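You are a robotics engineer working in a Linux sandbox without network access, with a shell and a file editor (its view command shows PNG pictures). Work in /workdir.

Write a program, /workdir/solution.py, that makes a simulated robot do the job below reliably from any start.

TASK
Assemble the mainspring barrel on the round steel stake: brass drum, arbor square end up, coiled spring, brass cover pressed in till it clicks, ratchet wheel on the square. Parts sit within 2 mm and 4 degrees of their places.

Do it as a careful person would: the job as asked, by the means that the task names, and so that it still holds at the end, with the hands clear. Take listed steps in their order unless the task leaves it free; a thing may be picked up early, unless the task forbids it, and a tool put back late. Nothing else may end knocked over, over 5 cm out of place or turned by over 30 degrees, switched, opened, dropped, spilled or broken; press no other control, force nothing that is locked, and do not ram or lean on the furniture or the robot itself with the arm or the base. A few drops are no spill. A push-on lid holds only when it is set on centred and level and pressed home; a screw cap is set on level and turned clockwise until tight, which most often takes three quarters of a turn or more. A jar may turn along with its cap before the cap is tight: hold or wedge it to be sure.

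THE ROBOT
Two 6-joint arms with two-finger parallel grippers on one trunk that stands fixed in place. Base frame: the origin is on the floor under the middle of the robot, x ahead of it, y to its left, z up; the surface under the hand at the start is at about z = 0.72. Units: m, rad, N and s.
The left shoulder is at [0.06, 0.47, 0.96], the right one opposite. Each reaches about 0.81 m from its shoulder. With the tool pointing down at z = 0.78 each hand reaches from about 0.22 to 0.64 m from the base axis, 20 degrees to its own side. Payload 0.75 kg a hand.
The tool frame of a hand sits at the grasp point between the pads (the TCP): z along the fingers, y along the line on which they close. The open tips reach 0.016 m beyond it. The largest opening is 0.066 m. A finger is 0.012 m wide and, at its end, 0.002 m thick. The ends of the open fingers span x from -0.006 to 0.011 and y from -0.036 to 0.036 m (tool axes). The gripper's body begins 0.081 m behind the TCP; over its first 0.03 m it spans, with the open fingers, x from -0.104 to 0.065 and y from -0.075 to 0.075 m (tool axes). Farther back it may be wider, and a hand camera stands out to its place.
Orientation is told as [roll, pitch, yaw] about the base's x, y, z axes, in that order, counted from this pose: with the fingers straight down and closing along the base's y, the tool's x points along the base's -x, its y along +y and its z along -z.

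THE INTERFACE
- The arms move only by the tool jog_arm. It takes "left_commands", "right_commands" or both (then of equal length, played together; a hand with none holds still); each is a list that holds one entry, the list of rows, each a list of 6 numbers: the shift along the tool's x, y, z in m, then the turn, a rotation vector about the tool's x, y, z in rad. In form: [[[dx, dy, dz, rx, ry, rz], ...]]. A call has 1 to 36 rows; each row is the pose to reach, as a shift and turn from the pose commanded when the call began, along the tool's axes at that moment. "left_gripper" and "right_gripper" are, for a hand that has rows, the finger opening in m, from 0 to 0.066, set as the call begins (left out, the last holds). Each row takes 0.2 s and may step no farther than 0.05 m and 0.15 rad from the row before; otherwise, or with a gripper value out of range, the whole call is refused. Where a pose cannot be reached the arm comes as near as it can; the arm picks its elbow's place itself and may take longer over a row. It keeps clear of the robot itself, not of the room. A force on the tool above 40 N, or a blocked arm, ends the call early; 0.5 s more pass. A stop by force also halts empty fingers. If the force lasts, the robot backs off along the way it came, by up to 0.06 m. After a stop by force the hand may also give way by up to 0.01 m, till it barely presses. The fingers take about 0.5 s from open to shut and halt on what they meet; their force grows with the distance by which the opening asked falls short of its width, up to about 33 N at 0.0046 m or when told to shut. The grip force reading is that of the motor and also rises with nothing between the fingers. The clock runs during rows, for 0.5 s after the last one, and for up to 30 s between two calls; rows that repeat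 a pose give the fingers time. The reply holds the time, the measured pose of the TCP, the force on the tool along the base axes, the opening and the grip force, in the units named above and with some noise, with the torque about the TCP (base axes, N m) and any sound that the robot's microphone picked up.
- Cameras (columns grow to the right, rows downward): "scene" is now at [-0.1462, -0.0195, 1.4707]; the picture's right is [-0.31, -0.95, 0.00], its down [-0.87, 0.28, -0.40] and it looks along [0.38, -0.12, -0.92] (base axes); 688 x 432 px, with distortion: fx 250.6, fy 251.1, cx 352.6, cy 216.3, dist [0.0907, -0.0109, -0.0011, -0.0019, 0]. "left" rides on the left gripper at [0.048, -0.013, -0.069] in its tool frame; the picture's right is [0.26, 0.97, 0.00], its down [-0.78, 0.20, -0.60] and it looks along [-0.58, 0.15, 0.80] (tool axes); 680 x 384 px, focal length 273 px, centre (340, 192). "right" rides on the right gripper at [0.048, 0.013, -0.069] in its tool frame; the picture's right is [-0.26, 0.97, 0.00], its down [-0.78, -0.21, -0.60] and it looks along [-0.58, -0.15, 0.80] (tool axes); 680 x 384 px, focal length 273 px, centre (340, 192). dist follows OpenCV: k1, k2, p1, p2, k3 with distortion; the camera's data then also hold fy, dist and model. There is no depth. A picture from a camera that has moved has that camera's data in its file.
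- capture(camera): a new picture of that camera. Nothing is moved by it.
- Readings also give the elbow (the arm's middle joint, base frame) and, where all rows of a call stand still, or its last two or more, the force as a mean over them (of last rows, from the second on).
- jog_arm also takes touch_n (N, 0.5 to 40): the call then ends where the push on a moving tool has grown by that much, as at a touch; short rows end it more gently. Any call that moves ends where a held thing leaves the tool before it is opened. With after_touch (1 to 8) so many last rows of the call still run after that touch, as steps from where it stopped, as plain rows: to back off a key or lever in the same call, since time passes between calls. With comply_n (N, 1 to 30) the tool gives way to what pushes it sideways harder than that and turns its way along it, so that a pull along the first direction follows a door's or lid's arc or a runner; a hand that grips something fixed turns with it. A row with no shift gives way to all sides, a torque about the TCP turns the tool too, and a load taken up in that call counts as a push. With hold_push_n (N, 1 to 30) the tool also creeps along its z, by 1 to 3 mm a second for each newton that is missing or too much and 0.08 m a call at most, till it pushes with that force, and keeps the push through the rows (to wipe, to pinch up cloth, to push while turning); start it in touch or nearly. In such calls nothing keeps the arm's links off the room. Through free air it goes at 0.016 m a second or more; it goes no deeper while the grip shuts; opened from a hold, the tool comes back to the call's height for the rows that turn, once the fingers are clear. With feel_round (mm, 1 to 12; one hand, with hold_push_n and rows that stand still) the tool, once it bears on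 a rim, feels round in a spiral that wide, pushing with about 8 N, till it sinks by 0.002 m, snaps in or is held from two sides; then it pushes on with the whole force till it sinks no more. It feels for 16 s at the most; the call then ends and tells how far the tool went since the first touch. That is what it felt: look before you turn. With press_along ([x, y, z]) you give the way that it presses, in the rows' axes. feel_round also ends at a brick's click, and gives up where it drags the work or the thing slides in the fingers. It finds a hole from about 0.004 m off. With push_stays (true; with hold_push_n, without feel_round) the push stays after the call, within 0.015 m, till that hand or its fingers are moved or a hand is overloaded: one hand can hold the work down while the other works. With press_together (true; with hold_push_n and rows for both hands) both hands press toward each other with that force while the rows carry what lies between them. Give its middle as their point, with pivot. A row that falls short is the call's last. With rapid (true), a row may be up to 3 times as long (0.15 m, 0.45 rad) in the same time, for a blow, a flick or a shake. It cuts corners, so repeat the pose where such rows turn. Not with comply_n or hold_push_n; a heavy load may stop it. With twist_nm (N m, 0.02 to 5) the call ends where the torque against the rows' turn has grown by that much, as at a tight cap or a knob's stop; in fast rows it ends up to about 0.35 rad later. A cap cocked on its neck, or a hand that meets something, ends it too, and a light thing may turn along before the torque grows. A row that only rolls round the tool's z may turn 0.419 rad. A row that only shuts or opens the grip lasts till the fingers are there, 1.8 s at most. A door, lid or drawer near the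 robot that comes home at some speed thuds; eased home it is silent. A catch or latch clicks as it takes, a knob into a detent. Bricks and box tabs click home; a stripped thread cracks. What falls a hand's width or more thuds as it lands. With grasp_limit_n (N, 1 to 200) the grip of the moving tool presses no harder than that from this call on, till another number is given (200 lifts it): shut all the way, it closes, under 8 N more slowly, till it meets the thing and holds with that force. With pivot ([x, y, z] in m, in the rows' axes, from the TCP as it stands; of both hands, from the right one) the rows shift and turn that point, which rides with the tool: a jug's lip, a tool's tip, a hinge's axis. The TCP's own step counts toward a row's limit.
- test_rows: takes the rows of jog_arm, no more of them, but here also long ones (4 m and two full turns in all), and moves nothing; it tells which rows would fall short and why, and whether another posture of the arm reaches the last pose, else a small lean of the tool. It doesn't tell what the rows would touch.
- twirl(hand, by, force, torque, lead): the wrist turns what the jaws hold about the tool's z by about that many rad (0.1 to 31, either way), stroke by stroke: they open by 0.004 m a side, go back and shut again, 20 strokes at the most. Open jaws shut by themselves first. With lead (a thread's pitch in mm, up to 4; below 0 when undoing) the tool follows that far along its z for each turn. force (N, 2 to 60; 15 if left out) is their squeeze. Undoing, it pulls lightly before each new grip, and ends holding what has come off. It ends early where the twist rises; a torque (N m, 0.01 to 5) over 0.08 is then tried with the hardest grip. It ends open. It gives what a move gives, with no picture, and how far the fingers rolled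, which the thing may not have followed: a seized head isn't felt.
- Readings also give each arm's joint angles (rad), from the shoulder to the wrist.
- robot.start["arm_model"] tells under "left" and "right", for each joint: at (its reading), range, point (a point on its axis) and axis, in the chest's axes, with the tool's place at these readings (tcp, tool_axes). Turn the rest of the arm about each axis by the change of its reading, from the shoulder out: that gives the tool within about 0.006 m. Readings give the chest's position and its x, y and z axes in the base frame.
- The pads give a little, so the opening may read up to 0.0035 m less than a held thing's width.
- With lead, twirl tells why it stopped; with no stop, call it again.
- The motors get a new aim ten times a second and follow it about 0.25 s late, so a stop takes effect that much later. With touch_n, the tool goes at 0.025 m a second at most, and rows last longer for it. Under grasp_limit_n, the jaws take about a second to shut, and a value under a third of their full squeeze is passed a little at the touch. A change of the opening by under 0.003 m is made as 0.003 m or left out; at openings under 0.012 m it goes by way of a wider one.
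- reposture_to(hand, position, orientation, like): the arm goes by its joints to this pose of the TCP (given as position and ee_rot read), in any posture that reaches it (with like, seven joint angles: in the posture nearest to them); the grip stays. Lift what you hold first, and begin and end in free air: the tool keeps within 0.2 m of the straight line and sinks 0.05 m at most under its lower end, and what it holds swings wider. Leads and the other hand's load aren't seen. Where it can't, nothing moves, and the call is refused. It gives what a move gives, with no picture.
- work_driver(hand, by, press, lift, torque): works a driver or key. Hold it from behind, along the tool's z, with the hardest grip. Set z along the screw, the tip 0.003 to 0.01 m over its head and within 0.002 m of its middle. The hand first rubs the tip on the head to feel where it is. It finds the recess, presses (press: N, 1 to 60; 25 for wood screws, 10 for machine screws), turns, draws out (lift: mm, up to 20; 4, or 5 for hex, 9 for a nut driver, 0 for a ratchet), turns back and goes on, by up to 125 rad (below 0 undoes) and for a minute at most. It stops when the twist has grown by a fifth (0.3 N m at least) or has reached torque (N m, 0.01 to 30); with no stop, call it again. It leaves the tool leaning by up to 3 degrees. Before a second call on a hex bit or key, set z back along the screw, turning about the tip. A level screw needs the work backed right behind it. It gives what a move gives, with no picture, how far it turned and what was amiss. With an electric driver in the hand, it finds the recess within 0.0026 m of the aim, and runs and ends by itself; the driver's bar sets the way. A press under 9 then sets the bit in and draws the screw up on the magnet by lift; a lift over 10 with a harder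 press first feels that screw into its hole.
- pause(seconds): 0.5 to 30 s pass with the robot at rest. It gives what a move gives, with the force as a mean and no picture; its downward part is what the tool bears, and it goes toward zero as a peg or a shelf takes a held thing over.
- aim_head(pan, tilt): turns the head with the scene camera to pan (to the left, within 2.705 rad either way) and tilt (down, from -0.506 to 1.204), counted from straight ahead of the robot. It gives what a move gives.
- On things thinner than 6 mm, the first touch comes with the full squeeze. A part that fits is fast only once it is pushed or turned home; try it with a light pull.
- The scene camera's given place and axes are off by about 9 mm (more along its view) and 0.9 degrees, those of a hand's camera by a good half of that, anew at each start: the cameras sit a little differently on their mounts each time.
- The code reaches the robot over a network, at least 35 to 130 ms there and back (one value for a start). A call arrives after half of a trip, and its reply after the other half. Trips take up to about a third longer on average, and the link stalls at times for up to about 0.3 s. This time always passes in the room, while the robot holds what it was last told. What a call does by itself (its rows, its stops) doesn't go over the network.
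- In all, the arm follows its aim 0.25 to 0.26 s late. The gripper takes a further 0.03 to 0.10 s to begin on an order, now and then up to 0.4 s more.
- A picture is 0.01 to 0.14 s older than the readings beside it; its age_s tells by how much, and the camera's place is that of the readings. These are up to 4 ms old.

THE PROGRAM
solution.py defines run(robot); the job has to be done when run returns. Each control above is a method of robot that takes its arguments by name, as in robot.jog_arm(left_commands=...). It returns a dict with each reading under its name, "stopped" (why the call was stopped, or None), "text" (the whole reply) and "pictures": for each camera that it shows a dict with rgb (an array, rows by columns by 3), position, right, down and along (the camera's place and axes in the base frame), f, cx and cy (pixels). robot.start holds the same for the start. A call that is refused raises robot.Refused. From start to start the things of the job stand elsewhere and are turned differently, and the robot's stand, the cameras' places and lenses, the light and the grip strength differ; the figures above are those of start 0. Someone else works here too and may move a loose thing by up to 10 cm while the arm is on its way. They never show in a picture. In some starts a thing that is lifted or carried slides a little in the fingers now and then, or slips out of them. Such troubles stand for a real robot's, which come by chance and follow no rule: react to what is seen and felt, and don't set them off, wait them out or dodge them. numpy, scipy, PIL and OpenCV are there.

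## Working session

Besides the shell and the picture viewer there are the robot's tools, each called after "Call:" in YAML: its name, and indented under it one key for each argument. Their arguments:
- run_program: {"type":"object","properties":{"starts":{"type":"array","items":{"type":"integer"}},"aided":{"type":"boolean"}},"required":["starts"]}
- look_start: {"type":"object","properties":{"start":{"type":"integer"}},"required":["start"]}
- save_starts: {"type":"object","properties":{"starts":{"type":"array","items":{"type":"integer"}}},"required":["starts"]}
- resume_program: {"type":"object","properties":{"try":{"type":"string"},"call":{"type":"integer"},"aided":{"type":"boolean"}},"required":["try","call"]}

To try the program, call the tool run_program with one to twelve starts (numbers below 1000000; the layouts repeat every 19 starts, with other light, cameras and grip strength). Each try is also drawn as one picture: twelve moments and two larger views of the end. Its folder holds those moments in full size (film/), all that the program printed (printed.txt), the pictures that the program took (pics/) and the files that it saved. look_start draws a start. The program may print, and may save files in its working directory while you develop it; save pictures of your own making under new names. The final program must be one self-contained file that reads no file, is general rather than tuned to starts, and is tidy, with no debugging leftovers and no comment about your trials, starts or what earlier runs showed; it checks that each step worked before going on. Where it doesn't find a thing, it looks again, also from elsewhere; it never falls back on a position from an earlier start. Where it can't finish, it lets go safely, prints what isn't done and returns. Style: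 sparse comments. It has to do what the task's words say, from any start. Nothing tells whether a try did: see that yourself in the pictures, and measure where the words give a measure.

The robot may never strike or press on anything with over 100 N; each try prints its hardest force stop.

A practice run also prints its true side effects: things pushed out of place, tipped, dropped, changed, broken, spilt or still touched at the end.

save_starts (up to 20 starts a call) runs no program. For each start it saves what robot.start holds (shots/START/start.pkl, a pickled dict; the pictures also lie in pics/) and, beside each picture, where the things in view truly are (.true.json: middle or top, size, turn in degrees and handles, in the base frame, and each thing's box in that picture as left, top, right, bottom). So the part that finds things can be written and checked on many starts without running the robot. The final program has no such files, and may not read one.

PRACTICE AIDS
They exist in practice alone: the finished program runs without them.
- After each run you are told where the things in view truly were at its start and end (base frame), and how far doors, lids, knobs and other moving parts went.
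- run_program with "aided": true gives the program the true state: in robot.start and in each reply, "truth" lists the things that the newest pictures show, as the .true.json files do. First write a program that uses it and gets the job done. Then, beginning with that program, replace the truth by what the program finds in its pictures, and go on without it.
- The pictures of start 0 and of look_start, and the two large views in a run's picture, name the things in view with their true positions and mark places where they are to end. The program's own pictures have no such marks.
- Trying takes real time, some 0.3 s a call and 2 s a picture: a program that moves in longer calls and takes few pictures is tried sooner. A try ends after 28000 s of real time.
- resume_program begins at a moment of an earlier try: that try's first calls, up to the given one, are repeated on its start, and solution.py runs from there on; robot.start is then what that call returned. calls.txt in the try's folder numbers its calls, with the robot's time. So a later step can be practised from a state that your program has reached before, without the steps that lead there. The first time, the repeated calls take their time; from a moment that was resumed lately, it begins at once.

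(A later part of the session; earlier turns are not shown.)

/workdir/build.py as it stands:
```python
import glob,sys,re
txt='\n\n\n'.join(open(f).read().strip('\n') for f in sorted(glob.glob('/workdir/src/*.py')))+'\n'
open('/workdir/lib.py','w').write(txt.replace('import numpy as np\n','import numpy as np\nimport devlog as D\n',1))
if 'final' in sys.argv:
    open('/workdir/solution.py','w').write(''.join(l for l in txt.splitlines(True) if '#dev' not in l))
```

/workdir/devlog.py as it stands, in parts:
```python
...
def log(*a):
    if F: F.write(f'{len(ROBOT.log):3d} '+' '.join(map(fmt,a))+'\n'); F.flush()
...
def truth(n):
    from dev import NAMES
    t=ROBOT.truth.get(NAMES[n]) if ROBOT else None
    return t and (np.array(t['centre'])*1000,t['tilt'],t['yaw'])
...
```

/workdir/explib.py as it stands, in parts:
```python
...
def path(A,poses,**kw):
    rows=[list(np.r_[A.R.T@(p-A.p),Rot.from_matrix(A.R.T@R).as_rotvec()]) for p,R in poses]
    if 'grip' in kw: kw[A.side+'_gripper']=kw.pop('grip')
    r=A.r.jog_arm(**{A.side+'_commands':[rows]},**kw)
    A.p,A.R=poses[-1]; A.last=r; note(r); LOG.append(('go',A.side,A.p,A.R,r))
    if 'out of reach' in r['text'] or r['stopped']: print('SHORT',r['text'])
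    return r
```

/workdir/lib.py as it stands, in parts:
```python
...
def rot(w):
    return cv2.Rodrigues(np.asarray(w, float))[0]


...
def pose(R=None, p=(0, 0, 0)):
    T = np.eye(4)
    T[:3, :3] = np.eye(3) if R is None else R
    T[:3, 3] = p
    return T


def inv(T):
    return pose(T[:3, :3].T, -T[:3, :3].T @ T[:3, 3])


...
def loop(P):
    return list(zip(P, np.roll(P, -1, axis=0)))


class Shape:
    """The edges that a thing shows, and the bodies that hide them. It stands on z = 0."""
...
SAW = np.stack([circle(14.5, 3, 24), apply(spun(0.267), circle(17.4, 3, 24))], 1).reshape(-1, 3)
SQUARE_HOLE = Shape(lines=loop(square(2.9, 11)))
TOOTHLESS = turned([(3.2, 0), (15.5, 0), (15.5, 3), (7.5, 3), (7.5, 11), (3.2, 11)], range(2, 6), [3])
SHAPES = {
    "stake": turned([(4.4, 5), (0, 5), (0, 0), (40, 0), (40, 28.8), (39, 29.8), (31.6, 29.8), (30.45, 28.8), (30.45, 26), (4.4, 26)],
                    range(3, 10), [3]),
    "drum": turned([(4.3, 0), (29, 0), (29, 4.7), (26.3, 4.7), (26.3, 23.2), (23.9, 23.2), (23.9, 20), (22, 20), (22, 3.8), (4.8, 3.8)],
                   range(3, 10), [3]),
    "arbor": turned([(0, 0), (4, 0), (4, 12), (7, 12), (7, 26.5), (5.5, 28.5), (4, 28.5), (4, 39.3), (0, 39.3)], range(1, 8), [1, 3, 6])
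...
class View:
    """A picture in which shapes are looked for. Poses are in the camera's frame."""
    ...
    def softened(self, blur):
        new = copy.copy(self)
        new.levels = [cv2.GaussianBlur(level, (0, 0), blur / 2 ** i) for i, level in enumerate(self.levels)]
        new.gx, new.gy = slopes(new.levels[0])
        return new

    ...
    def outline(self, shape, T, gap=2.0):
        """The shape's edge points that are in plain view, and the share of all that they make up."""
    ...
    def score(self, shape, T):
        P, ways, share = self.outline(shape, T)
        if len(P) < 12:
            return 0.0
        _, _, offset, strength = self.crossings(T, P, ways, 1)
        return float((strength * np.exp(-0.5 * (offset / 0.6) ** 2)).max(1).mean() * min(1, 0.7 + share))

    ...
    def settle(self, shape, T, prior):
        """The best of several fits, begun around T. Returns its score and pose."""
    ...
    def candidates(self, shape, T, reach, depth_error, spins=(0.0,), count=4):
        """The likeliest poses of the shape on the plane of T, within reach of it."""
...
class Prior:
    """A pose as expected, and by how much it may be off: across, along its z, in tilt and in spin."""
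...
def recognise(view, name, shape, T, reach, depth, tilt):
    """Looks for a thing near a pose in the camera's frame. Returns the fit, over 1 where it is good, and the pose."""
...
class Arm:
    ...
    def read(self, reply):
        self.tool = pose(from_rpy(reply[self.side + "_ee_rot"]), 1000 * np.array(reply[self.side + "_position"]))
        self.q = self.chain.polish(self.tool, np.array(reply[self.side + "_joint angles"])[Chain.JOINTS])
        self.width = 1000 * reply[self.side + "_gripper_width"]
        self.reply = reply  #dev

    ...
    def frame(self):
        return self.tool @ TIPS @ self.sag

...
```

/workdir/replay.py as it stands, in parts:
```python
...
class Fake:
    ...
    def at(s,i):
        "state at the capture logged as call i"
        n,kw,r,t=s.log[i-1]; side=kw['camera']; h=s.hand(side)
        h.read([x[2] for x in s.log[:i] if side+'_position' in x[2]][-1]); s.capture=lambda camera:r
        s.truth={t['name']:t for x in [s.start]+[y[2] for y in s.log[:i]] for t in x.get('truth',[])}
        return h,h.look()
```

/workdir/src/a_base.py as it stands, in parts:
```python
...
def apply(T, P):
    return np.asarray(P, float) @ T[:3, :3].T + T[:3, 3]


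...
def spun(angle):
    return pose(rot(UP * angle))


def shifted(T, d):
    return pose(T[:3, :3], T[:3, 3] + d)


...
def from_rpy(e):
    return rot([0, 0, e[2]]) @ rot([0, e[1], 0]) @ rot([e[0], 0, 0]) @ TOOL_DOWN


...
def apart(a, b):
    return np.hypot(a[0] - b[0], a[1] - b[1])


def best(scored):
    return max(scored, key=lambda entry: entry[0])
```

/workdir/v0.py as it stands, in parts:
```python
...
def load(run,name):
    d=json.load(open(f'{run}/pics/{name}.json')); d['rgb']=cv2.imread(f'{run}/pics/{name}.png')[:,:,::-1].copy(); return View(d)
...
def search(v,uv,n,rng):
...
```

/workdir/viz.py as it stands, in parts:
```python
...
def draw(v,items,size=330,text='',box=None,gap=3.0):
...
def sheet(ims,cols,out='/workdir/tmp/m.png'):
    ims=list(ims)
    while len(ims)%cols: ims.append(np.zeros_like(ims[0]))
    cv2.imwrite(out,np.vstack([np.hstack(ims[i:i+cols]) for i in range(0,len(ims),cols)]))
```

View /workdir/tmp/s.png

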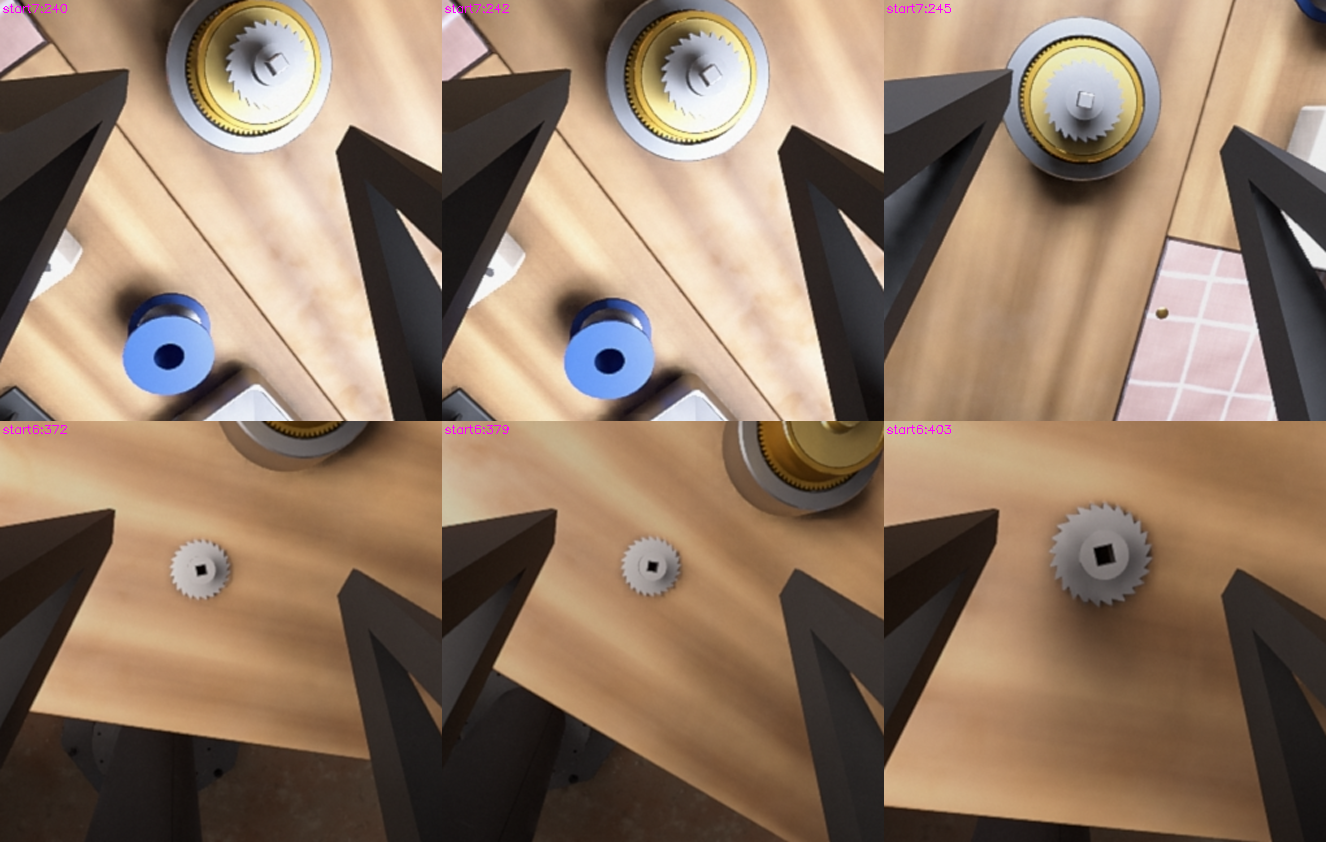

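```bash
cd /workdir && cat slides.py; python3 slides.py 012 013 014 015 016 017 019; ls runs/019_start6; cat replay.py
```

```text
import sys,re,glob
for f in sorted(sum([glob.glob(f'runs/{p}*/log.txt') for p in sys.argv[1:]],[])):
    out=[]; z=None
    for l in open(f):
        w=l.split()
        if len(w)>2 and w[1]=='gripped' and '[' in l: z=float(re.search(r'([-0-9.]+)\]',l).group(1)); c=int(w[0])
        elif len(w)>2 and w[1]=='held':
            z2=float(re.search(r'([-0-9.]+)\]',l).group(1))
            if z and abs(z2-z)>1.4: out.append(f'{w[2]} +{int(w[0])-c} {z}->{z2}')
            z=z2
        elif 'TOLD' in l and 'left the tool' in l: out.append(f'OUT +{int(w[0])-c}')
    print(f.split('/')[1],out)
012_start16 ['spring +3 10.9->13.5']
012_start7 ['OUT +2', 'OUT +1']
013_start0 []
013_start16 []
014_start0 ['spring +8 10.3->11.9']
014_start16 ['spring +10 10.7->8.6']
014_start9 []
015_start1 []
015_start10 []
015_start16 []
015_start5 ['drum +3 13.6->15.3']
017_start1 []
017_start10 ['arbor +39 22.4->24.2', 'arbor +42 24.2->21.3', 'spring +3 12.7->14.1', 'spring +42 8.2->10.3']
017_start2 ['OUT +2', 'cover +3 5.6->8.3']
017_start3 ['drum +3 12.9->14.4', 'spring +3 10.9->12.6', 'spring +10 12.7->11.0']
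017_start5 ['drum +21 13.0->15.7', 'drum +34 15.8->18.1', 'OUT +2']
017_start7 ['spring +8 11.4->9.2']
019_start10 ['spring +3 10.5->12.2', 'spring +14 9.9->8.2']
019_start5 ['spring +3 9.1->10.9', 'spring +8 10.8->8.8', 'OUT +2']
019_start6 ['drum +15 13.9->15.3', 'OUT +2', 'OUT +2']
019_start7 []
calls.txt
ck_arbor_109.pkl
ck_cover_185.pkl
ck_drum_19.pkl
ck_ratchet_324.pkl
ck_spring_151.pkl
film
film.png
fits.png
log.txt
pics
printed.txt
rec.pkl
solution.py
import pickle,numpy as np,re
from lib import *
import devlog as D
from viz import draw,sheet
class Fake:
    def __init__(s,run):
        s.R=pickle.load(open(f'/workdir/runs/{run}/rec.pkl','rb')); s.start=s.R['start']; s.log=s.R['log']; s.hands={}
    def hand(s,side):
        if side not in s.hands:
            h=Hand(s,side); shots=[(View(s.start['pictures'][side]),h.width)]
            for n,kw,r,t in s.log:
                if n=='capture' and kw['camera']==side and len(shots)<3:
                    h.read(r) if side+'_position' in r else None
                    shots.append((View(r['pictures'][side]),w))
                if side+'_gripper_width' in r: w=1000*r[side+'_gripper_width']
            h.calibrate(shots); s.hands[side]=h
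        return s.hands[side]
    def at(s,i):
        "state at the capture logged as call i"
        n,kw,r,t=s.log[i-1]; side=kw['camera']; h=s.hand(side)
        h.read([x[2] for x in s.log[:i] if side+'_position' in x[2]][-1]); s.capture=lambda camera:r
        s.truth={t['name']:t for x in [s.start]+[y[2] for y in s.log[:i]] for t in x.get('truth',[])}
        return h,h.look()
```

```bash
cd /workdir && for n in stake drum arbor spring cover ratchet; do echo $n; grep -h "refind $n " runs/01[5-9]*/log.txt | awk '{print $4}' | sort -n | tr '\n' ' ' | cut -c1-600; echo;  grep -h "held $n " runs/01[5-9]*/log.txt | awk '{print $4}' | sort -n | tr '\n' ' ' | cut -c1-200; echo; grep -h "seat $n " runs/01[5-9]*/log.txt | awk '{print $4}' | sort -n | tr '\n' ' ' | cut -c1-300; echo; done
```

```text
stake
0.27 0.28 0.29 0.30 0.31 0.44 0.45 0.62 0.72 0.72 0.80 0.80 1.06 1.09 1.17 1.22 1.27 1.29 1.32 1.32 1.33 1.35 1.36 1.36 1.37 1.37 1.37 1.38 1.38 1.38 1.39 1.40 1.40 1.41 1.41 1.42 1.42 1.43 1.43 1.44 1.44 1.44 1.44 1.44 1.45 1.45 1.46 1.46 1.46 1.47 1.47 1.48 1.48 1.48 1.48 1.48 1.48 1.49 1.49 1.49 1.49 1.49 1.49 1.50 1.50 1.51 1.51 1.51 1.51 1.51 1.51 1.51 1.51 1.52 1.52 1.52 1.52 1.53 1.53 1.53 1.53 1.53 1.53 1.53 1.53 1.53 1.54 1.54 1.54 1.54 1.54 1.54 1.55 1.55 1.55 1.55 1.55 1.55 1.55 1.55 1.55 1.56 1.56 1.57 1.57 1.57 1.57 1.57 1.57 1.58 1.58 1.58 1.58 1.59 1.59 1.59 1.59 1.59 1.59 1.59 



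drum
0.04 0.06 0.07 1.30 1.33 1.41 1.42 1.47 1.48 1.52 1.56 1.61 1.61 1.62 1.64 1.65 1.66 1.66 1.68 1.68 1.69 1.70 1.70 1.70 1.70 1.70 1.71 1.71 1.72 1.73 1.75 1.75 1.75 1.76 1.76 1.76 1.77 1.78 1.79 1.79 1.80 1.81 1.83 1.83 1.85 1.86 1.87 1.87 1.90 1.91 1.96 1.96 1.99 2.00 

1.07 1.09 1.13 1.14 1.19 1.19 1.20 1.21 1.23 1.30 1.31 1.32 1.32 1.37 1.39 1.39 1.41 1.43 1.43 1.44 1.46 1.49 1.49 1.53 1.53 1.54 1.54 1.55 1.56 1.57 1.57 1.58 1.59 1.60 1.60 1.63 1.64 1.65 1.68 1.72 

1.59 1.61 1.68 1.73 1.83 1.85 1.86 1.87 1.89 1.90 1.92 1.93 1.96 1.98 2.00 2.02 2.02 2.03 2.04 2.05 2.05 2.06 2.06 2.06 2.06 2.07 2.08 2.09 2.09 2.11 2.11 2.11 2.12 2.12 2.12 2.12 2.14 2.14 2.14 2.15 2.15 2.15 2.15 2.16 2.16 2.17 2.18 2.19 2.19 2.20 2.21 2.21 2.21 2.21 2.21 2.21 2.22 2.23 2.23 2.23 

arbor
1.60 1.61 1.62 1.73 1.75 1.77 1.78 1.78 1.80 1.83 1.84 1.84 1.84 1.85 1.85 1.87 1.88 1.89 1.89 1.90 1.90 1.90 1.91 1.91 1.93 1.94 1.95 1.97 1.99 2.00 2.04 2.04 2.06 2.09 2.11 2.13 

1.08 1.12 1.13 1.21 1.23 1.23 1.24 1.28 1.31 1.35 1.40 1.41 1.42 1.43 1.43 1.44 1.48 1.48 1.48 1.53 1.57 1.59 1.59 1.60 1.61 1.63 1.67 1.68 1.70 1.75 1.76 1.78 1.78 1.78 1.79 1.79 1.82 1.82 1.83 1.84 

1.16 1.35 1.39 1.45 1.46 1.47 1.48 1.49 1.51 1.51 1.60 1.60 1.64 1.66 1.66 1.68 1.70 1.71 1.72 1.74 1.74 1.75 1.77 1.77 1.78 1.78 1.79 1.79 1.80 1.80 1.81 1.81 1.82 1.82 1.84 1.85 1.87 1.88 1.88 1.89 1.89 1.92 1.92 1.92 1.94 1.95 1.96 1.96 1.98 1.98 2.00 2.01 2.03 2.05 2.06 2.06 2.07 2.08 2.09 2.10 

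spring
1.22 1.30 1.36 1.40 1.44 1.46 1.53 1.58 1.60 1.60 1.60 1.62 1.62 1.65 1.66 1.68 1.68 1.69 1.69 1.70 1.70 1.70 1.70 1.71 1.72 1.72 1.72 1.73 1.73 1.74 1.74 1.75 1.75 1.75 1.76 1.76 1.77 1.77 1.78 1.78 1.78 1.78 1.79 1.80 1.81 1.81 1.84 1.86 1.88 1.88 1.97 2.04 

1.28 1.28 1.31 1.32 1.40 1.42 1.43 1.47 1.47 1.49 1.49 1.51 1.51 1.53 1.55 1.58 1.58 1.59 1.59 1.60 1.60 1.61 1.61 1.62 1.63 1.63 1.65 1.66 1.66 1.66 1.67 1.68 1.69 1.69 1.70 1.72 1.76 1.76 1.77 1.78 

0.00 0.00 0.00 0.00 0.00 0.00 0.00 0.00 0.00 0.00 0.00 0.00 0.00 0.00 0.00 0.00 0.00 0.00 0.00 0.00 0.00 0.00 0.00 0.00 0.00 0.00 1.55 1.57 1.57 1.70 1.70 1.82 1.82 1.87 1.90 1.94 1.95 2.00 2.02 2.04 2.09 2.10 2.11 2.24 2.26 2.43 2.49 2.61 

cover
0.06 1.59 1.69 1.73 1.74 1.75 1.77 1.80 1.80 1.80 1.84 1.87 1.87 1.88 1.89 1.89 1.89 1.90 1.90 1.90 1.90 1.91 1.93 1.93 1.94 1.94 1.95 1.95 1.97 1.97 1.98 1.98 2.00 2.03 2.05 2.05 2.07 2.07 2.07 2.07 2.09 2.10 2.11 2.13 2.14 2.14 2.14 2.15 2.15 2.16 2.17 2.19 2.20 2.20 2.21 2.23 2.23 2.24 2.27 2.27 2.29 2.31 2.32 2.34 

1.48 1.53 1.62 1.64 1.66 1.68 1.71 1.72 1.75 1.77 1.78 1.78 1.80 1.81 1.82 1.84 1.84 1.85 1.85 1.86 1.86 1.88 1.88 1.91 1.92 1.94 1.95 1.98 2.01 2.04 2.04 2.06 2.08 2.09 2.11 2.12 2.14 2.16 2.16 

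2.17 2.18 2.22 2.30 2.32 2.34 2.34 2.35 2.39 2.42 2.42 2.43 2.47 2.48 2.48 2.50 2.53 2.66 2.96 3.07 3.18 3.18 3.23 3.39 3.39 3.42 

ratchet
0.16 0.16 0.18 0.19 0.22 0.22 0.22 0.22 0.24 0.25 0.27 0.33 0.36 0.37 0.38 0.39 0.52 0.54 0.54 0.54 0.56 0.69 0.79 0.79 0.81 0.81 0.96 0.96 0.97 0.97 0.97 0.97 1.10 1.22 1.28 1.29 1.29 1.33 1.36 1.37 1.41 1.44 1.44 1.46 1.47 1.49 1.66 1.71 1.72 1.90 1.92 1.92 1.96 1.97 2.01 2.02 2.04 2.06 2.08 2.10 2.11 2.11 2.11 2.12 2.13 2.19 2.20 2.20 2.22 2.25 2.29 2.29 2.30 2.31 2.32 2.32 2.33 2.33 2.33 2.36 

1.18 1.37 1.39 1.52 1.56 1.63 1.67 1.69 1.69 1.70 1.75 1.76 1.76 1.77 1.77 1.79 1.79 1.88 1.89 1.90 1.90 1.92 1.92 1.99 2.02 2.21 2.21 2.25 

0.99 1.00 1.26 1.30 1.33 1.37 1.38 1.40 
```

```bash
cd /workdir && cat > outs.py <<'E'
import sys,glob,pickle,numpy as np
for f in sorted(sum([glob.glob(f'runs/{p}*/rec.pkl') for p in sys.argv[1:]],[])):
    txt=open(f.replace('rec.pkl','log.txt')).read()
    if 'left the tool' not in txt: continue
    L=pickle.load(open(f,'rb'))['log']
    for i,(n,kw,r,t) in enumerate(L):
        if 'left the tool' in str(r.get('stopped')):
            side='left' if 'left hand' in r['stopped'] else 'right'
            j=max(k for k in range(i) if L[k][1].get(side+'_gripper')==0)
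            g=L[j][2]
            print(f.split('/')[1],i+1,side,'w',g[side+'_gripper_width'],'dt',round(r['time_s']-g['time_s'],2),'d',(1000*(np.array(r[side+'_position'])-g[side+'_position'])).round(),r['stopped'][:18],'w now',r[side+'_gripper_width'],[l for l in r['text'].split('\n') if 'heard' in l])
E
python3 outs.py 0
```

```text
Traceback (most recent call last):
  File "/workdir/outs.py", line 3, in <module>
    txt=open(f.replace('rec.pkl','log.txt')).read()
        ~~~~^^^^^^^^^^^^^^^^^^^^^^^^^^^^^^^^
FileNotFoundError: [Errno 2] No such file or directory: 'runs/008_start1/log.txt'
```

```bash
cd /workdir && python3 outs.py 01
```

```text
  File "/workdir/outs.py", line 3, in <module>
    txt=open(f.replace('rec.pkl','log.txt')).read()
        ~~~~^^^^^^^^^^^^^^^^^^^^^^^^^^^^^^^^
FileNotFoundError: [Errno 2] No such file or directory: 'runs/010_start0/log.txt'
```

```bash
cd /workdir && python3 outs.py 012 013 014 015 016 017 019
```

```text
012_start7 104 left w 0.0412 dt 5.3 d [-2.  2. 93.] stopped in row 8 ( w now 0.0 []
012_start7 135 left w 0.0409 dt 1.5 d [-11.  -4.   8.] stopped in row 4 ( w now 0.0 []
017_start2 107 left w 0.0399 dt 4.2 d [-2.  3. 61.] stopped in row 6 ( w now 0.0 []
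017_start5 159 left w 0.0413 dt 3.0 d [ 0. -1. 20.] stopped in row 1 ( w now 0.0 []
019_start5 167 left w 0.0139 dt 4.1 d [-0.  2. 58.] stopped in row 5 ( w now 0.0 []
019_start6 250 left w 0.014 dt 4.3 d [ 1.  1. 68.] stopped in row 6 ( w now 0.0 []
019_start6 271 left w 0.014 dt 4.7 d [ 1.  1. 86.] stopped in row 8 ( w now 0.0 []
```

```bash
cd /workdir && cat > tmp/w.py <<'E'
import sys,glob,pickle,numpy as np,re
for f in sorted(sum([glob.glob(f'runs/{p}*/rec.pkl') for p in sys.argv[1:]],[])):
    L=pickle.load(open(f,'rb'))['log']
    lines=open(f.replace('rec.pkl','log.txt')).read().split('\n')
    part=None
    for k,l in enumerate(lines):
        w=l.split()
        if '=====' in l: part=w[2]
        if len(w)>2 and w[1]=='gripped' and part in('cover','spring','ratchet'):
            i=int(w[0])-1; side='left' if 'left_gripper' in L[i][1] else 'right'
            ws=[round(1000*L[j][2][side+'_gripper_width'],1) for j in range(i,i+3) if j<len(L) and side+'_gripper_width' in L[j][2]]
            nxt=lines[k+1]
            print(part,f.split('/')[1],side[0],ws,re.search(r'\[.*?\]',l).group(0),w[-1],'OUT' if 'left the tool' in nxt else re.search(r'\[.*?\]',nxt).group(0) if '[' in nxt else nxt)
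E
python3 tmp/w.py 012 015 017 019 | sort
```

```text
cover 012_start16 l [14.7, 14.7, 14.7] [-0.1 -0.8 5.8] 33.40 [0.5 -0.5 6.4]
cover 015_start16 l [14.7, 14.7, 14.7] [0.8 -1.8 6.6] 33.10 [-0.3 -0.2 6.1]
cover 017_start1 l [14.8, 14.8, 14.8] [0.7 -0.5 7.0] 28.30 [-0.1 0.1 6.4]
cover 017_start1 r [14.4, 14.4, 14.4] [0.5 0.3 6.8] 27.90 [0.1 0.5 6.1]
cover 017_start10 l [14.3, 13.9, 13.9] [1.0 -0.2 6.5] 28.70 [0.7 -0.1 6.4]
cover 017_start10 r [15.0, 15.0, 15.0] [0.5 0.1 5.8] 29.00 [0.2 -0.1 5.7]
cover 017_start2 l [14.0, 14.0, 13.9] [0.2 0.4 5.6] 33.10 [0.2 0.6 8.3]
cover 017_start2 r [14.6, 14.6, 14.6] [1.2 0.1 5.7] 33.30 [0.5 -0.5 5.6]
cover 017_start3 l [15.0, 15.0, 15.0] [0.2 -0.7 6.3] 33.00 [-0.0 -0.1 6.2]
cover 017_start3 r [15.0, 15.0, 15.0] [0.4 0.2 5.8] 33.20 [0.0 0.5 6.0]
cover 017_start5 l [14.2, 14.2, 14.2] [-0.8 0.3 5.4] 32.70 [-0.5 0.1 5.6]
cover 017_start7 l [14.3, 14.3, 14.3] [0.3 1.0 6.3] 26.20 [0.1 1.0 6.6]
cover 019_start10 l [14.6, 14.6, 14.6] [-0.9 -2.2 6.6] 29.00 [-0.5 0.1 6.2]
cover 019_start10 r [15.0, 15.0, 15.0] [4.9 2.0 8.1] 29.20 [1.2 2.0 8.4]
cover 019_start5 l [13.9, 13.9, 0.0] [0.5 0.6 5.4] 32.80 OUT
cover 019_start5 l [13.9, 13.9, 13.9] [1.2 0.1 5.9] 33.10 [1.1 -0.4 5.7]
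cover 019_start6 l [14.0, 14.0, 0.0] [1.6 -1.1 6.8] 24.80 OUT
cover 019_start6 l [14.0, 14.0, 0.0] [2.2 -1.4 7.1] 24.80 OUT
cover 019_start6 l [15.0, 15.0, 15.0] [1.2 -1.8 6.5] 25.10 [0.3 -1.8 6.4]
cover 019_start6 r [14.3, 14.3, 14.3] [2.3 1.9 6.1] 24.80 [-0.4 1.3 6.1]
cover 019_start7 l [14.3, 14.3, 13.9] [-0.1 -1.4 5.3] 26.10 [-0.5 -1.6 5.2]
ratchet 015_start16 l [13.8, 13.8, 13.8] [0.2 -0.1 7.0] 32.90 [0.1 -0.1 6.6]
ratchet 017_start1 l [13.7, 13.7, 13.7] [0.3 -1.7 6.3] 27.80 [0.7 -0.7 6.2]
ratchet 017_start10 l [13.6, 13.6, 13.6] [-1.2 -1.1 7.4] 29.10 [-0.6 0.3 7.5]
ratchet 017_start10 r [13.6, 13.6, 13.6] [-0.2 -0.3 6.5] 29.20 [-0.3 0.2 6.5]
ratchet 017_start2 l [13.4, 13.4, 13.4] [-0.0 -0.3 6.8] 32.60 [-0.2 -0.1 6.6]
ratchet 017_start3 l [13.5, 13.5, 13.5] [-1.6 2.3 6.1] 33.00 [-0.7 1.3 6.5]
ratchet 017_start3 r [0.0, 0.0, 14.0] [-0.2 -1.4 3.5] 25.70 242 TROUBLE Trouble('the ratchet was not gripped')
ratchet 017_start3 r [13.8, 13.8, 13.8] [1.1 0.8 6.6] 33.30 [-0.2 0.0 6.4]
ratchet 017_start5 l [13.5, 13.5, 13.5] [-1.3 0.8 6.9] 33.40 [-2.0 1.2 6.9]
ratchet 019_start10 l [13.9, 13.9, 13.9] [1.9 -0.9 6.0] 29.20 [0.6 0.5 5.8]
ratchet 019_start10 r [13.6, 13.6, 13.6] [0.1 0.1 4.9] 29.30 [0.4 -0.4 4.7]
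ratchet 019_start5 l [13.5, 13.5, 13.5] [1.1 -1.4 5.2] 33.30 [-3.4 2.6 5.3]
ratchet 019_start6 l [13.8, 13.8, 13.8] [0.3 -2.2 6.7] 24.70 [-1.1 0.6 6.5]
ratchet 019_start6 r [13.5, 13.5, 13.5] [0.4 1.9 5.1] 25.40 [-1.5 0.4 5.0]
ratchet 019_start7 l [13.9, 13.9, 13.9] [0.5 -1.0 6.0] 26.20 [-0.2 -0.2 5.1]
spring 012_start16 l [40.0, 40.0, 40.0] [-0.0 1.3 10.9] 32.50 [-0.7 1.0 13.5]
spring 012_start7 l [40.9, 0.0, 0.0] [0.1 9.5 20.4] 25.80 OUT
spring 012_start7 l [41.2, 41.2, 0.0] [0.1 -0.4 9.9] 26.40 OUT
spring 015_start1 r [40.3, 40.3, 40.3] [-0.7 1.2 10.0] 27.80 [-0.5 0.3 9.8]
spring 015_start16 l [40.8, 40.8, 40.8] [-0.4 -1.2 10.8] 32.70 [-0.6 0.0 11.6]
spring 017_start1 l [39.9, 39.9, 39.9] [0.1 -0.1 11.2] 27.50 [0.1 0.4 11.7]
spring 017_start1 r [40.3, 40.3, 40.3] [0.9 -0.1 11.1] 27.90 [0.5 0.4 10.9]
spring 017_start10 l [40.8, 40.8, 40.8] [0.6 0.3 9.4] 29.10 [-0.0 -0.1 10.2]
spring 017_start10 r [39.8, 39.8, 39.8] [0.9 -0.4 12.7] 29.00 [-0.5 0.5 14.1]
spring 017_start2 l [39.9, 39.9, 0.0] [-0.1 -0.2 9.7] 33.60 OUT
spring 017_start2 l [39.9, 39.9, 39.9] [0.7 -1.1 10.5] 32.80 [0.4 -0.3 10.8]
spring 017_start3 l [40.5, 40.5, 40.5] [-0.0 -0.7 10.9] 32.80 [-0.5 -0.1 12.6]
spring 017_start5 l [41.3, 41.3, 41.3] [-0.2 -0.3 9.8] 32.70 [-0.4 -0.2 10.7]
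spring 017_start5 l [41.3, 42.2, 0.0] [-0.2 0.3 10.6] 33.10 OUT
spring 017_start7 l [41.2, 41.2, 41.2] [1.0 -0.1 10.3] 26.40 [0.6 0.7 10.5]
spring 019_start10 l [40.8, 40.8, 40.8] [2.4 -0.2 9.7] 28.90 [0.0 -0.7 9.7]
spring 019_start10 r [40.1, 40.1, 40.1] [1.6 1.7 10.5] 28.40 [-0.2 1.5 12.2]
spring 019_start5 l [40.9, 40.9, 40.9] [-0.7 -0.3 9.1] 32.70 [-0.5 0.4 10.9]
spring 019_start6 l [40.8, 40.8, 40.8] [0.9 -1.1 10.7] 24.90 [-0.9 -0.3 11.4]
spring 019_start7 l [41.2, 41.2, 41.2] [0.7 1.0 10.4] 25.40 [0.3 0.1 11.6]
```

```bash
cd /workdir && cat tmp/sol_dev.py; cat > solution.py <<'E'
import sys; sys.path.insert(0,'/workdir')
import numpy as np, lib
def run(robot):
    r=robot.pause(seconds=0.5)
    R=lib.from_rpy(r['left_ee_rot']); up=R.T@[0,0,1.]
    def go(dz,n,**k):
        r=robot.jog_arm(left_commands=[[list(up*dz/1000*(i+1)/n)+[0,0,0] for i in range(n)]],**k)
        print(r['time_s'],r['left_position'],r['left_gripper_width'],r['stopped']); return r
    print(r['left_position'])
    go(-7,5); go(0,6,left_gripper=0); go(30,7); go(80,9); go(0,20); go(-20,10); go(20,10)
E
sed -n 100,108p runs/017_start2/calls.txt | cut -c1-120
```

```text
import sys; sys.path.insert(0,'/workdir')
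import lib, devlog
def run(robot):
    devlog.wrap_run(robot, lambda r: lib.Job(r).assemble())
100 130.9 s capture
101 132.7 s jog_arm
102 132.8 s capture
103 133.8 s jog_arm
104 134.9 s jog_arm
105 136.8 s jog_arm
106 138.8 s jog_arm
107 141.0 s jog_arm
108 141.8 s reposture_to
```

Call:
resume_program:
  try: "017_start2"
  call: 103
  aided: true

```text
start 2: the program ran to its end; ended at 153 s after 8 calls; force stops 0; side effects: none; picture: runs/020_start2/film.png
truly, at the start (base frame, m): toothed barrel drum middle [0.417, 0.325, 0.731], turned 115.0 degrees; barrel arbor middle [0.598, 0.337, 0.758], turned -66.0 degrees; coiled mainspring middle [0.432, -0.082, 0.727], turned 81.0 degrees; ratchet wheel middle [0.451, 0.053, 0.726], turned 59.0 degrees; barrel cover middle [0.526, -0.146, 0.725], turned 64.0 degrees; arbor block middle [0.598, 0.337, 0.731], turned -66.0 degrees; tub lid middle [0.688, -0.625, 0.756], turned 90.0 degrees; black screw tub middle [0.688, -0.625, 0.739], turned 90.0 degrees; steel parts tray middle [0.71, 0.325, 0.729], turned 92.0 degrees; solder reel middle [0.695, 0.205, 0.732], turned 90.0 degrees; round steel stake middle [0.57, 0.1, 0.735], turned -90.0 degrees
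truly, at the end (base frame, m): toothed barrel drum middle [0.57, 0.1, 0.757], turned 48.0 degrees; barrel arbor middle [0.57, 0.1, 0.766], turned -103.0 degrees; coiled mainspring middle [0.428, -0.072, 0.727], turned 83.0 degrees; barrel cover middle [0.526, -0.146, 0.725], turned 64.0 degrees; round steel stake middle [0.57, 0.1, 0.735], turned -90.0 degrees; socket switch middle [0.728, 0.085, 0.751], turned to -12.0 degrees (shut -12.0, open 12.0); solder reel middle [0.695, 0.205, 0.732], turned 90.0 degrees; tub lid middle [0.688, -0.625, 0.756], turned 90.0 degrees; black screw tub middle [0.688, -0.625, 0.739], turned 90.0 degrees; arbor block middle [0.597, 0.336, 0.731], turned -66.0 degrees
truly, parts that move: socket switch turns from -12 (shut) to 12 (open) degrees: -12 at the start, -12 to -12 on the way, -12 at the end
[0.4246, -0.0762, 0.7429]
136.5 [0.4242, -0.0754, 0.7327] 0.0589 None
138.5 [0.4254, -0.0758, 0.7335] 0.04 None
140.4 [0.4212, -0.0706, 0.7382] 0.04 None
142.9 [0.4213, -0.0702, 0.7927] 0.0 stopped in row 7 (left hand): the held thing left the tool; the commanded pose is now the measured one
147.5 [0.4212, -0.0701, 0.7925] 0.0 None
150.1 [0.4223, -0.0713, 0.7827] 0.0 None
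152.6 [0.4198, -0.0677, 0.7812] 0.0 None
```

```bash
cd /workdir && cp tmp/sol_dev.py solution.py && python3 build.py && grep -n "refind ratchet 0.[789]" runs/01[5-9]*/log.txt | cut -c1-150; cat > tmp/r1.py <<'E'
import sys; sys.path.insert(0,'/workdir')
from replay import *
import lib
ims=[]
for run,c,p in [('019_start6',372,(420.5,23.6,725)),('019_start6',379,(414.8,29.3,720)),('019_start6',400,(414.4,22.3,714)),('019_start7',201,(265,-37,727))]:
    f=Fake(run); h,v=f.at(c)
    sag={'019_start6':[-1.8,1.5,-.5],'019_start7':[2.9,-4.7,-2.4]}[run]
    h.sag=pose(rot(np.radians(sag)))
    fit,T=recognise(v,'ratchet',SHAPES['ratchet'],inv(h.camera)@pose(p=p),45,10,0.07)
    print(run,c,fit,'saw',v.score(Shape(lines=loop(SAW)),T),'hub',v.score(TOOTHLESS,T),'hole',v.score(SQUARE_HOLE,T),'all',v.score(SHAPES['ratchet'],T),T[:3,3],len(v.outline(SQUARE_HOLE,T)[0]))
    ims.append(draw(v,[(SHAPES['ratchet'],T)],300,f'{c}'))
sheet(ims,4,'tmp/s.png')
E
python3 tmp/r1.py; cat viz.py
```

```text
runs/017_start7/log.txt:179:202 refind ratchet 0.81 d [0.0 0.0 0.0] sag [5.1 3.1 -1.2] at [248.2 -34.5 720.0]
runs/017_start7/log.txt:180:202 refind ratchet 0.81 d [0.0 0.0 0.0] sag [5.1 3.1 -1.2] at [248.2 -34.5 720.0]
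runs/017_start7/log.txt:184:211 refind ratchet 0.97 d [0.0 0.0 0.0] sag [5.1 3.1 -1.2] at [250.1 -34.4 720.0]
runs/017_start7/log.txt:185:211 refind ratchet 0.97 d [0.0 0.0 0.0] sag [5.1 3.1 -1.2] at [250.1 -34.4 720.0]
runs/017_start7/log.txt:194:223 refind ratchet 0.79 d [0.0 0.0 0.0] sag [5.1 3.1 -1.2] at [457.3 256.4 720.0]
runs/017_start7/log.txt:195:223 refind ratchet 0.79 d [0.0 0.0 0.0] sag [5.1 3.1 -1.2] at [457.3 256.4 720.0]
runs/019_start6/log.txt:309:372 refind ratchet 0.97 d [0.0 0.0 0.0] sag [-1.8 1.5 -0.5] at [420.5 23.6 725.0]
runs/019_start6/log.txt:310:372 refind ratchet 0.97 d [0.0 0.0 0.0] sag [-1.8 1.5 -0.5] at [420.5 23.6 725.0]
runs/019_start6/log.txt:314:379 refind ratchet 0.96 d [0.0 0.0 0.0] sag [-1.3 1.9 -0.2] at [414.8 29.3 720.0]
runs/019_start6/log.txt:315:379 refind ratchet 0.96 d [0.0 0.0 0.0] sag [-1.3 1.9 -0.2] at [414.8 29.3 720.0]
019_start6 372 0.9849919799331102 saw 0.24171020696572293 hub 0.3181082712181141 hole 0.3811140787504681 all 0.26525222563981254 [-11.48 -12.59 193.85] 16
019_start6 379 0.954351249933327 saw 0.21040742630173534 hub 0.32592761784187735 hole 0.3484461541026618 all 0.2718821583540008 [ -6.68 -14.33 193.98] 16
019_start6 400 1.0495851565935264 saw 0.20287065729538167 hub 0.2908266625975658 hole 0.4605786625382361 all 0.2292932207821895 [ -6.86 -18.83 201.53] 16
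019_start7 201 1.2797174447758366 saw 0.19712843503224284 hub 0.3158193450581758 hole 0.5807821097452965 all 0.2783303855149691 [ -5.16 -32.4  197.31] 16
import cv2,numpy as np,json
from lib import apply,pose,proper
def loadpic(run,name):
    d=json.load(open(f'{run}/pics/{name}.json')); d['rgb']=cv2.imread(f'{run}/pics/{name}.png')[:,:,::-1].copy(); return d
def campose(p): return pose(proper(np.c_[p['right'],p['down'],p['along']]),1000*np.array(p['position']))
def draw(v,items,size=330,text='',box=None,gap=3.0):
    uv=[v.project(apply(T,v.outline(s,T,gap)[0])) for s,T in items]
    if box is None:
        a=np.vstack([v.project(apply(T,s.corners())) for s,T in items]); c=(a.min(0)+a.max(0))/2; h=np.ptp(a,axis=0).max()/2+6
    else: c=np.array(box[:2],float); h=box[2]
    sc=size/2/h
    m=cv2.warpAffine(np.ascontiguousarray(v.rgb[:,:,::-1]).astype(np.uint8),np.array([[sc,0,size/2-sc*c[0]],[0,sc,size/2-sc*c[1]]]),(size,size),flags=cv2.INTER_CUBIC)
    for U,col in zip(uv,[(0,255,0),(255,0,255),(255,255,0),(0,0,255)]*3):
        for p in ((U-c)*sc+size/2): cv2.circle(m,(int(p[0]*16),int(p[1]*16)),11,col,-1,cv2.LINE_AA,4)
    cv2.putText(m,text,(3,13),0,0.42,(0,0,0),3); cv2.putText(m,text,(3,13),0,0.42,(255,255,255),1)
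    return m
def sheet(ims,cols,out='/workdir/tmp/m.png'):
    ims=list(ims)
    while len(ims)%cols: ims.append(np.zeros_like(ims[0]))
    cv2.imwrite(out,np.vstack([np.hstack(ims[i:i+cols]) for i in range(0,len(ims),cols)]))
```

View /workdir/tmp/s.png

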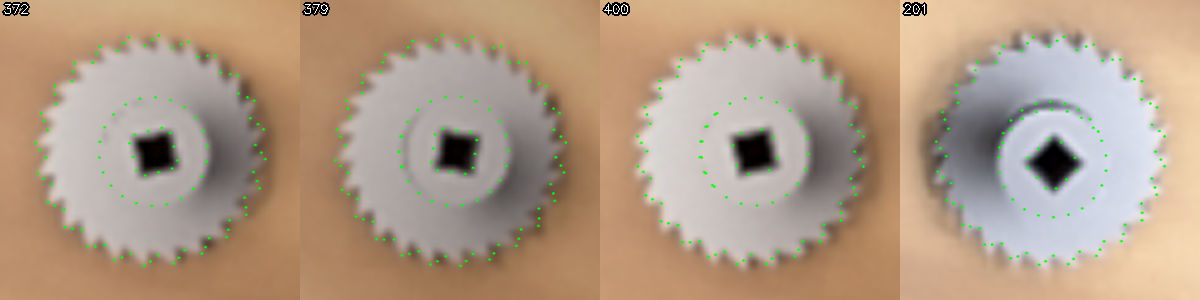

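```bash
cd /workdir && cat > tmp/mkset.py <<'E'
import sys,glob; sys.path.insert(0,'/workdir')
from replay import *
# all first (wide) looks at parts
out=[]
for d in sorted(glob.glob('runs/01[5679]_*')):
    run=d.split('/')[1]
    try: f=Fake(run)
    except Exception as e: continue
    seen=set(); sag={'left':np.zeros(3),'right':np.zeros(3)}
    for l in open(d+'/log.txt'):
        w=l.split()
        if len(w)>3 and w[1]=='refind' and w[2]!='stake' and int(w[0]) not in seen:
            c=int(w[0]); seen.add(c); h,v=f.at(c)
            vs=[np.array(x.split(),float) for x in re.findall(r'\[(.*?)\]',l)]
            h.sag=pose(rot(np.radians(vs[1])))
            if h.frame[2,3]<790: continue
            T=inv(h.camera)@pose(p=vs[2])
            tr={k:np.array(t['centre'])*1000 for k,t in f.truth.items()}
            out.append(dict(run=run,c=c,name=w[2],fit=float(w[3]),rgb=v.rgb.astype(np.uint8),free=v.free,K=v.K,T=T,cam=h.camera,tr=tr))
pickle.dump(out,open('tmp/wide.pkl','wb')); print(len(out))
E
python3 tmp/mkset.py; cat > tmp/r2.py <<'E'
import sys; sys.path.insert(0,'/workdir')
from replay import *
S=pickle.load(open('tmp/wide.pkl','rb'))
def mk(e):
    v=View(dict(rgb=e['rgb'],f=e['K'][0,0],cx=e['K'][0,2]+.5,cy=e['K'][1,2]+.5)); v.free=e['free']; return v
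FAR=TOOTHLESS+SQUARE_HOLE
res={}
for i,e in enumerate(S):
    r=e['tr'].get('ratchet wheel'); 
    here=apply(e['cam'],e['T'][:3,3]); dist=apart(here,r) if r is not None and r[2]<740 else 999
    if 40<dist<90 or (dist>40 and i%2): continue
    v=mk(e); row=[]
    T0=shifted(e['T'],e['T'][:3,:3]@[6,-5,3])
    row.append(recognise(v,'ratchet',SHAPES['ratchet'],T0,45,10,.07)[0])
    for b in (1.0,1.5):
        s=v.softened(b)
        st=s.candidates(TOOTHLESS,T0,45,10)+[T0]
        st=[s.settle(TOOTHLESS,C,Prior(C,8,10,.07,height=5))[1] for C in st]
        st=[best((v.score(SQUARE_HOLE,U),U) for U in (v.fit(SQUARE_HOLE,C@spun(k*np.pi/8),Prior(C,1,.1,.001,.2,11)) for k in range(4)))[1] for C in st]
        st=[s.fit(FAR,C,Prior(C,8,10,.07,.1,5)) for C in st]
        sc,T=best((s.score(TOOTHLESS,C)+v.score(SQUARE_HOLE,C),C) for C in st)
        row+=[sc,s.score(TOOTHLESS,T)]
    print(e['run'],e['c'],e['name'],'POS' if dist<40 else 'neg',np.round(row,2))
E
time python3 tmp/r2.py | sort -k4,4 | awk '$4=="POS" || $5!="" ' | cut -c1-90 > tmp/o.txt; grep POS tmp/o.txt; grep neg tmp/o.txt | tr -d '[]' | sort -k6,6nr | head -12
```

```text
119
015_start16 194 ratchet POS [1.58 1.03 0.46 1.1  0.56]
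017_start1 266 ratchet POS [1.84 1.28 0.54 1.31 0.63]
017_start10 396 ratchet POS [1.73 1.27 0.5  1.19 0.52]
017_start10 425 ratchet POS [1.43 1.16 0.46 1.19 0.5 ]
017_start2 231 ratchet POS [1.4  0.98 0.43 1.   0.55]
017_start3 230 ratchet POS [1.82 1.27 0.49 1.25 0.54]
017_start3 249 ratchet POS [1.78 1.25 0.44 1.18 0.49]
017_start3 278 ratchet POS [1.48 0.8  0.43 0.84 0.51]
017_start5 243 ratchet POS [1.46 1.01 0.44 1.   0.5 ]
017_start7 202 ratchet POS [1.24 0.83 0.4  0.82 0.41]
017_start7 211 ratchet POS [1.35 1.03 0.44 0.98 0.44]
019_start10 277 ratchet POS [1.72 1.02 0.47 1.04 0.48]
019_start10 314 ratchet POS [1.37 1.01 0.43 1.06 0.48]
019_start5 225 ratchet POS [1.45 1.02 0.44 0.97 0.49]
019_start5 228 ratchet POS [1.45 0.99 0.43 0.92 0.45]
019_start6 328 ratchet POS [1.7  1.11 0.41 0.96 0.43]
019_start6 372 ratchet POS [0.98 0.87 0.45 0.86 0.47]
019_start6 379 ratchet POS [0.95 0.88 0.46 0.91 0.5 ]
019_start6 397 ratchet POS [1.21 0.83 0.46 0.84 0.47]
019_start6 400 ratchet POS [1.05 0.85 0.48 0.86 0.49]
019_start7 201 ratchet POS [1.21 0.9  0.42 0.86 0.42]
017_start2 58 arbor neg 0.86 0.64 0.23 0.69 0.23
017_start10 169 spring neg 0.38 0.53 0.52 0.51 0.49
017_start10 343 cover neg 0.44 0.52 0.28 0.49 0.25
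015_start16 116 spring neg 0.3  0.5  0.48 0.47 0.46
017_start1 181 cover neg 0.44 0.49 0.18 0.39 0.21
017_start3 35 drum neg 0.2  0.49 0.26 0.49 0.27
019_start6 278 cover neg 0.45 0.49 0.1  0.39 0.09
019_start7 245 ratchet neg 0.22 0.49 0.26 0.46 0.25
017_start3 76 arbor neg 0.62 0.48 0.16 0.4  0.17
017_start7 65 arbor neg 0.57 0.47 0.19 0.41 0.16
019_start6 190 cover neg 0.32 0.46 0.28 0.45 0.25
019_start5 175 cover neg 0.33 0.45 0.24 0.48 0.14
real	1m44.732s
user	1m44.701s
sys	0m0.144s
```

```bash
cd /workdir && cat > tmp/r3.py <<'E'
import sys; sys.path.insert(0,'/workdir')
from replay import *
S=pickle.load(open('tmp/wide.pkl','rb'))
def mk(e):
    v=View(dict(rgb=e['rgb'],f=e['K'][0,0],cx=e['K'][0,2]+.5,cy=e['K'][1,2]+.5)); v.free=e['free']; return v
for i,e in enumerate(S):
    r=e['tr'].get('ratchet wheel'); 
    here=apply(e['cam'],e['T'][:3,3]); dist=apart(here,r) if r is not None and r[2]<740 else 999
    if 40<dist<90: continue
    v=mk(e); row=[]
    T0=shifted(e['T'],e['T'][:3,:3]@[-9,5,-3])
    f,T=recognise(v,'ratchet',SHAPES['ratchet'],T0,45,10,.07)
    h=max(v.score(SQUARE_HOLE,v.fit(SQUARE_HOLE,U,Prior(U,.5,.1,.001,.1,11),(1,.7,.5))) for U in (T @ spun(k * np.pi / 12) for k in range(-2, 4)))
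    s=v.score(SHAPES['ratchet'],T)
    print(e['run'],e['c'],e['name'],'POS' if dist<40 else 'neg',*np.round([f,s,h,s+h,v.softened(1.2).score(TOOTHLESS,T)],2))
E
time python3 tmp/r3.py > tmp/o.txt; grep POS tmp/o.txt | sort -k8,8n | head -8; grep neg tmp/o.txt | sort -k8,8nr | head -12
```

```text
019_start6 372 ratchet POS 0.98 0.27 0.36 0.62 0.45
019_start6 379 ratchet POS 0.95 0.27 0.37 0.64 0.36
019_start6 400 ratchet POS 1.05 0.23 0.48 0.71 0.32
019_start6 397 ratchet POS 1.21 0.25 0.55 0.8 0.18
017_start7 202 ratchet POS 1.24 0.24 0.6 0.84 0.31
017_start2 231 ratchet POS 1.39 0.37 0.57 0.94 0.48
019_start10 314 ratchet POS 1.36 0.27 0.68 0.95 0.43
017_start10 425 ratchet POS 1.43 0.32 0.64 0.96 0.48
019_start7 245 ratchet neg 1.25 0.29 0.58 0.88 0.24
017_start7 105 spring neg 1.17 0.26 0.51 0.78 0.4
019_start7 107 spring neg 1.12 0.27 0.5 0.77 0.3
017_start5 112 arbor neg 0.88 0.17 0.4 0.58 0.2
019_start5 76 arbor neg 0.74 0.13 0.44 0.56 0.07
019_start6 112 arbor neg 0.67 0.18 0.39 0.56 0.23
019_start10 67 arbor neg 0.78 0.17 0.38 0.55 0.19
015_start1 63 arbor neg 0.73 0.21 0.32 0.53 0.15
017_start1 181 cover neg 0.35 0.16 0.34 0.5 0.15
015_start16 77 arbor neg 0.7 0.18 0.29 0.47 0.17
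017_start3 76 arbor neg 0.67 0.15 0.32 0.47 0.17
019_start10 70 arbor neg 0.59 0.16 0.31 0.47 0.15
real	2m0.776s
user	2m0.673s
sys	0m0.208s
```

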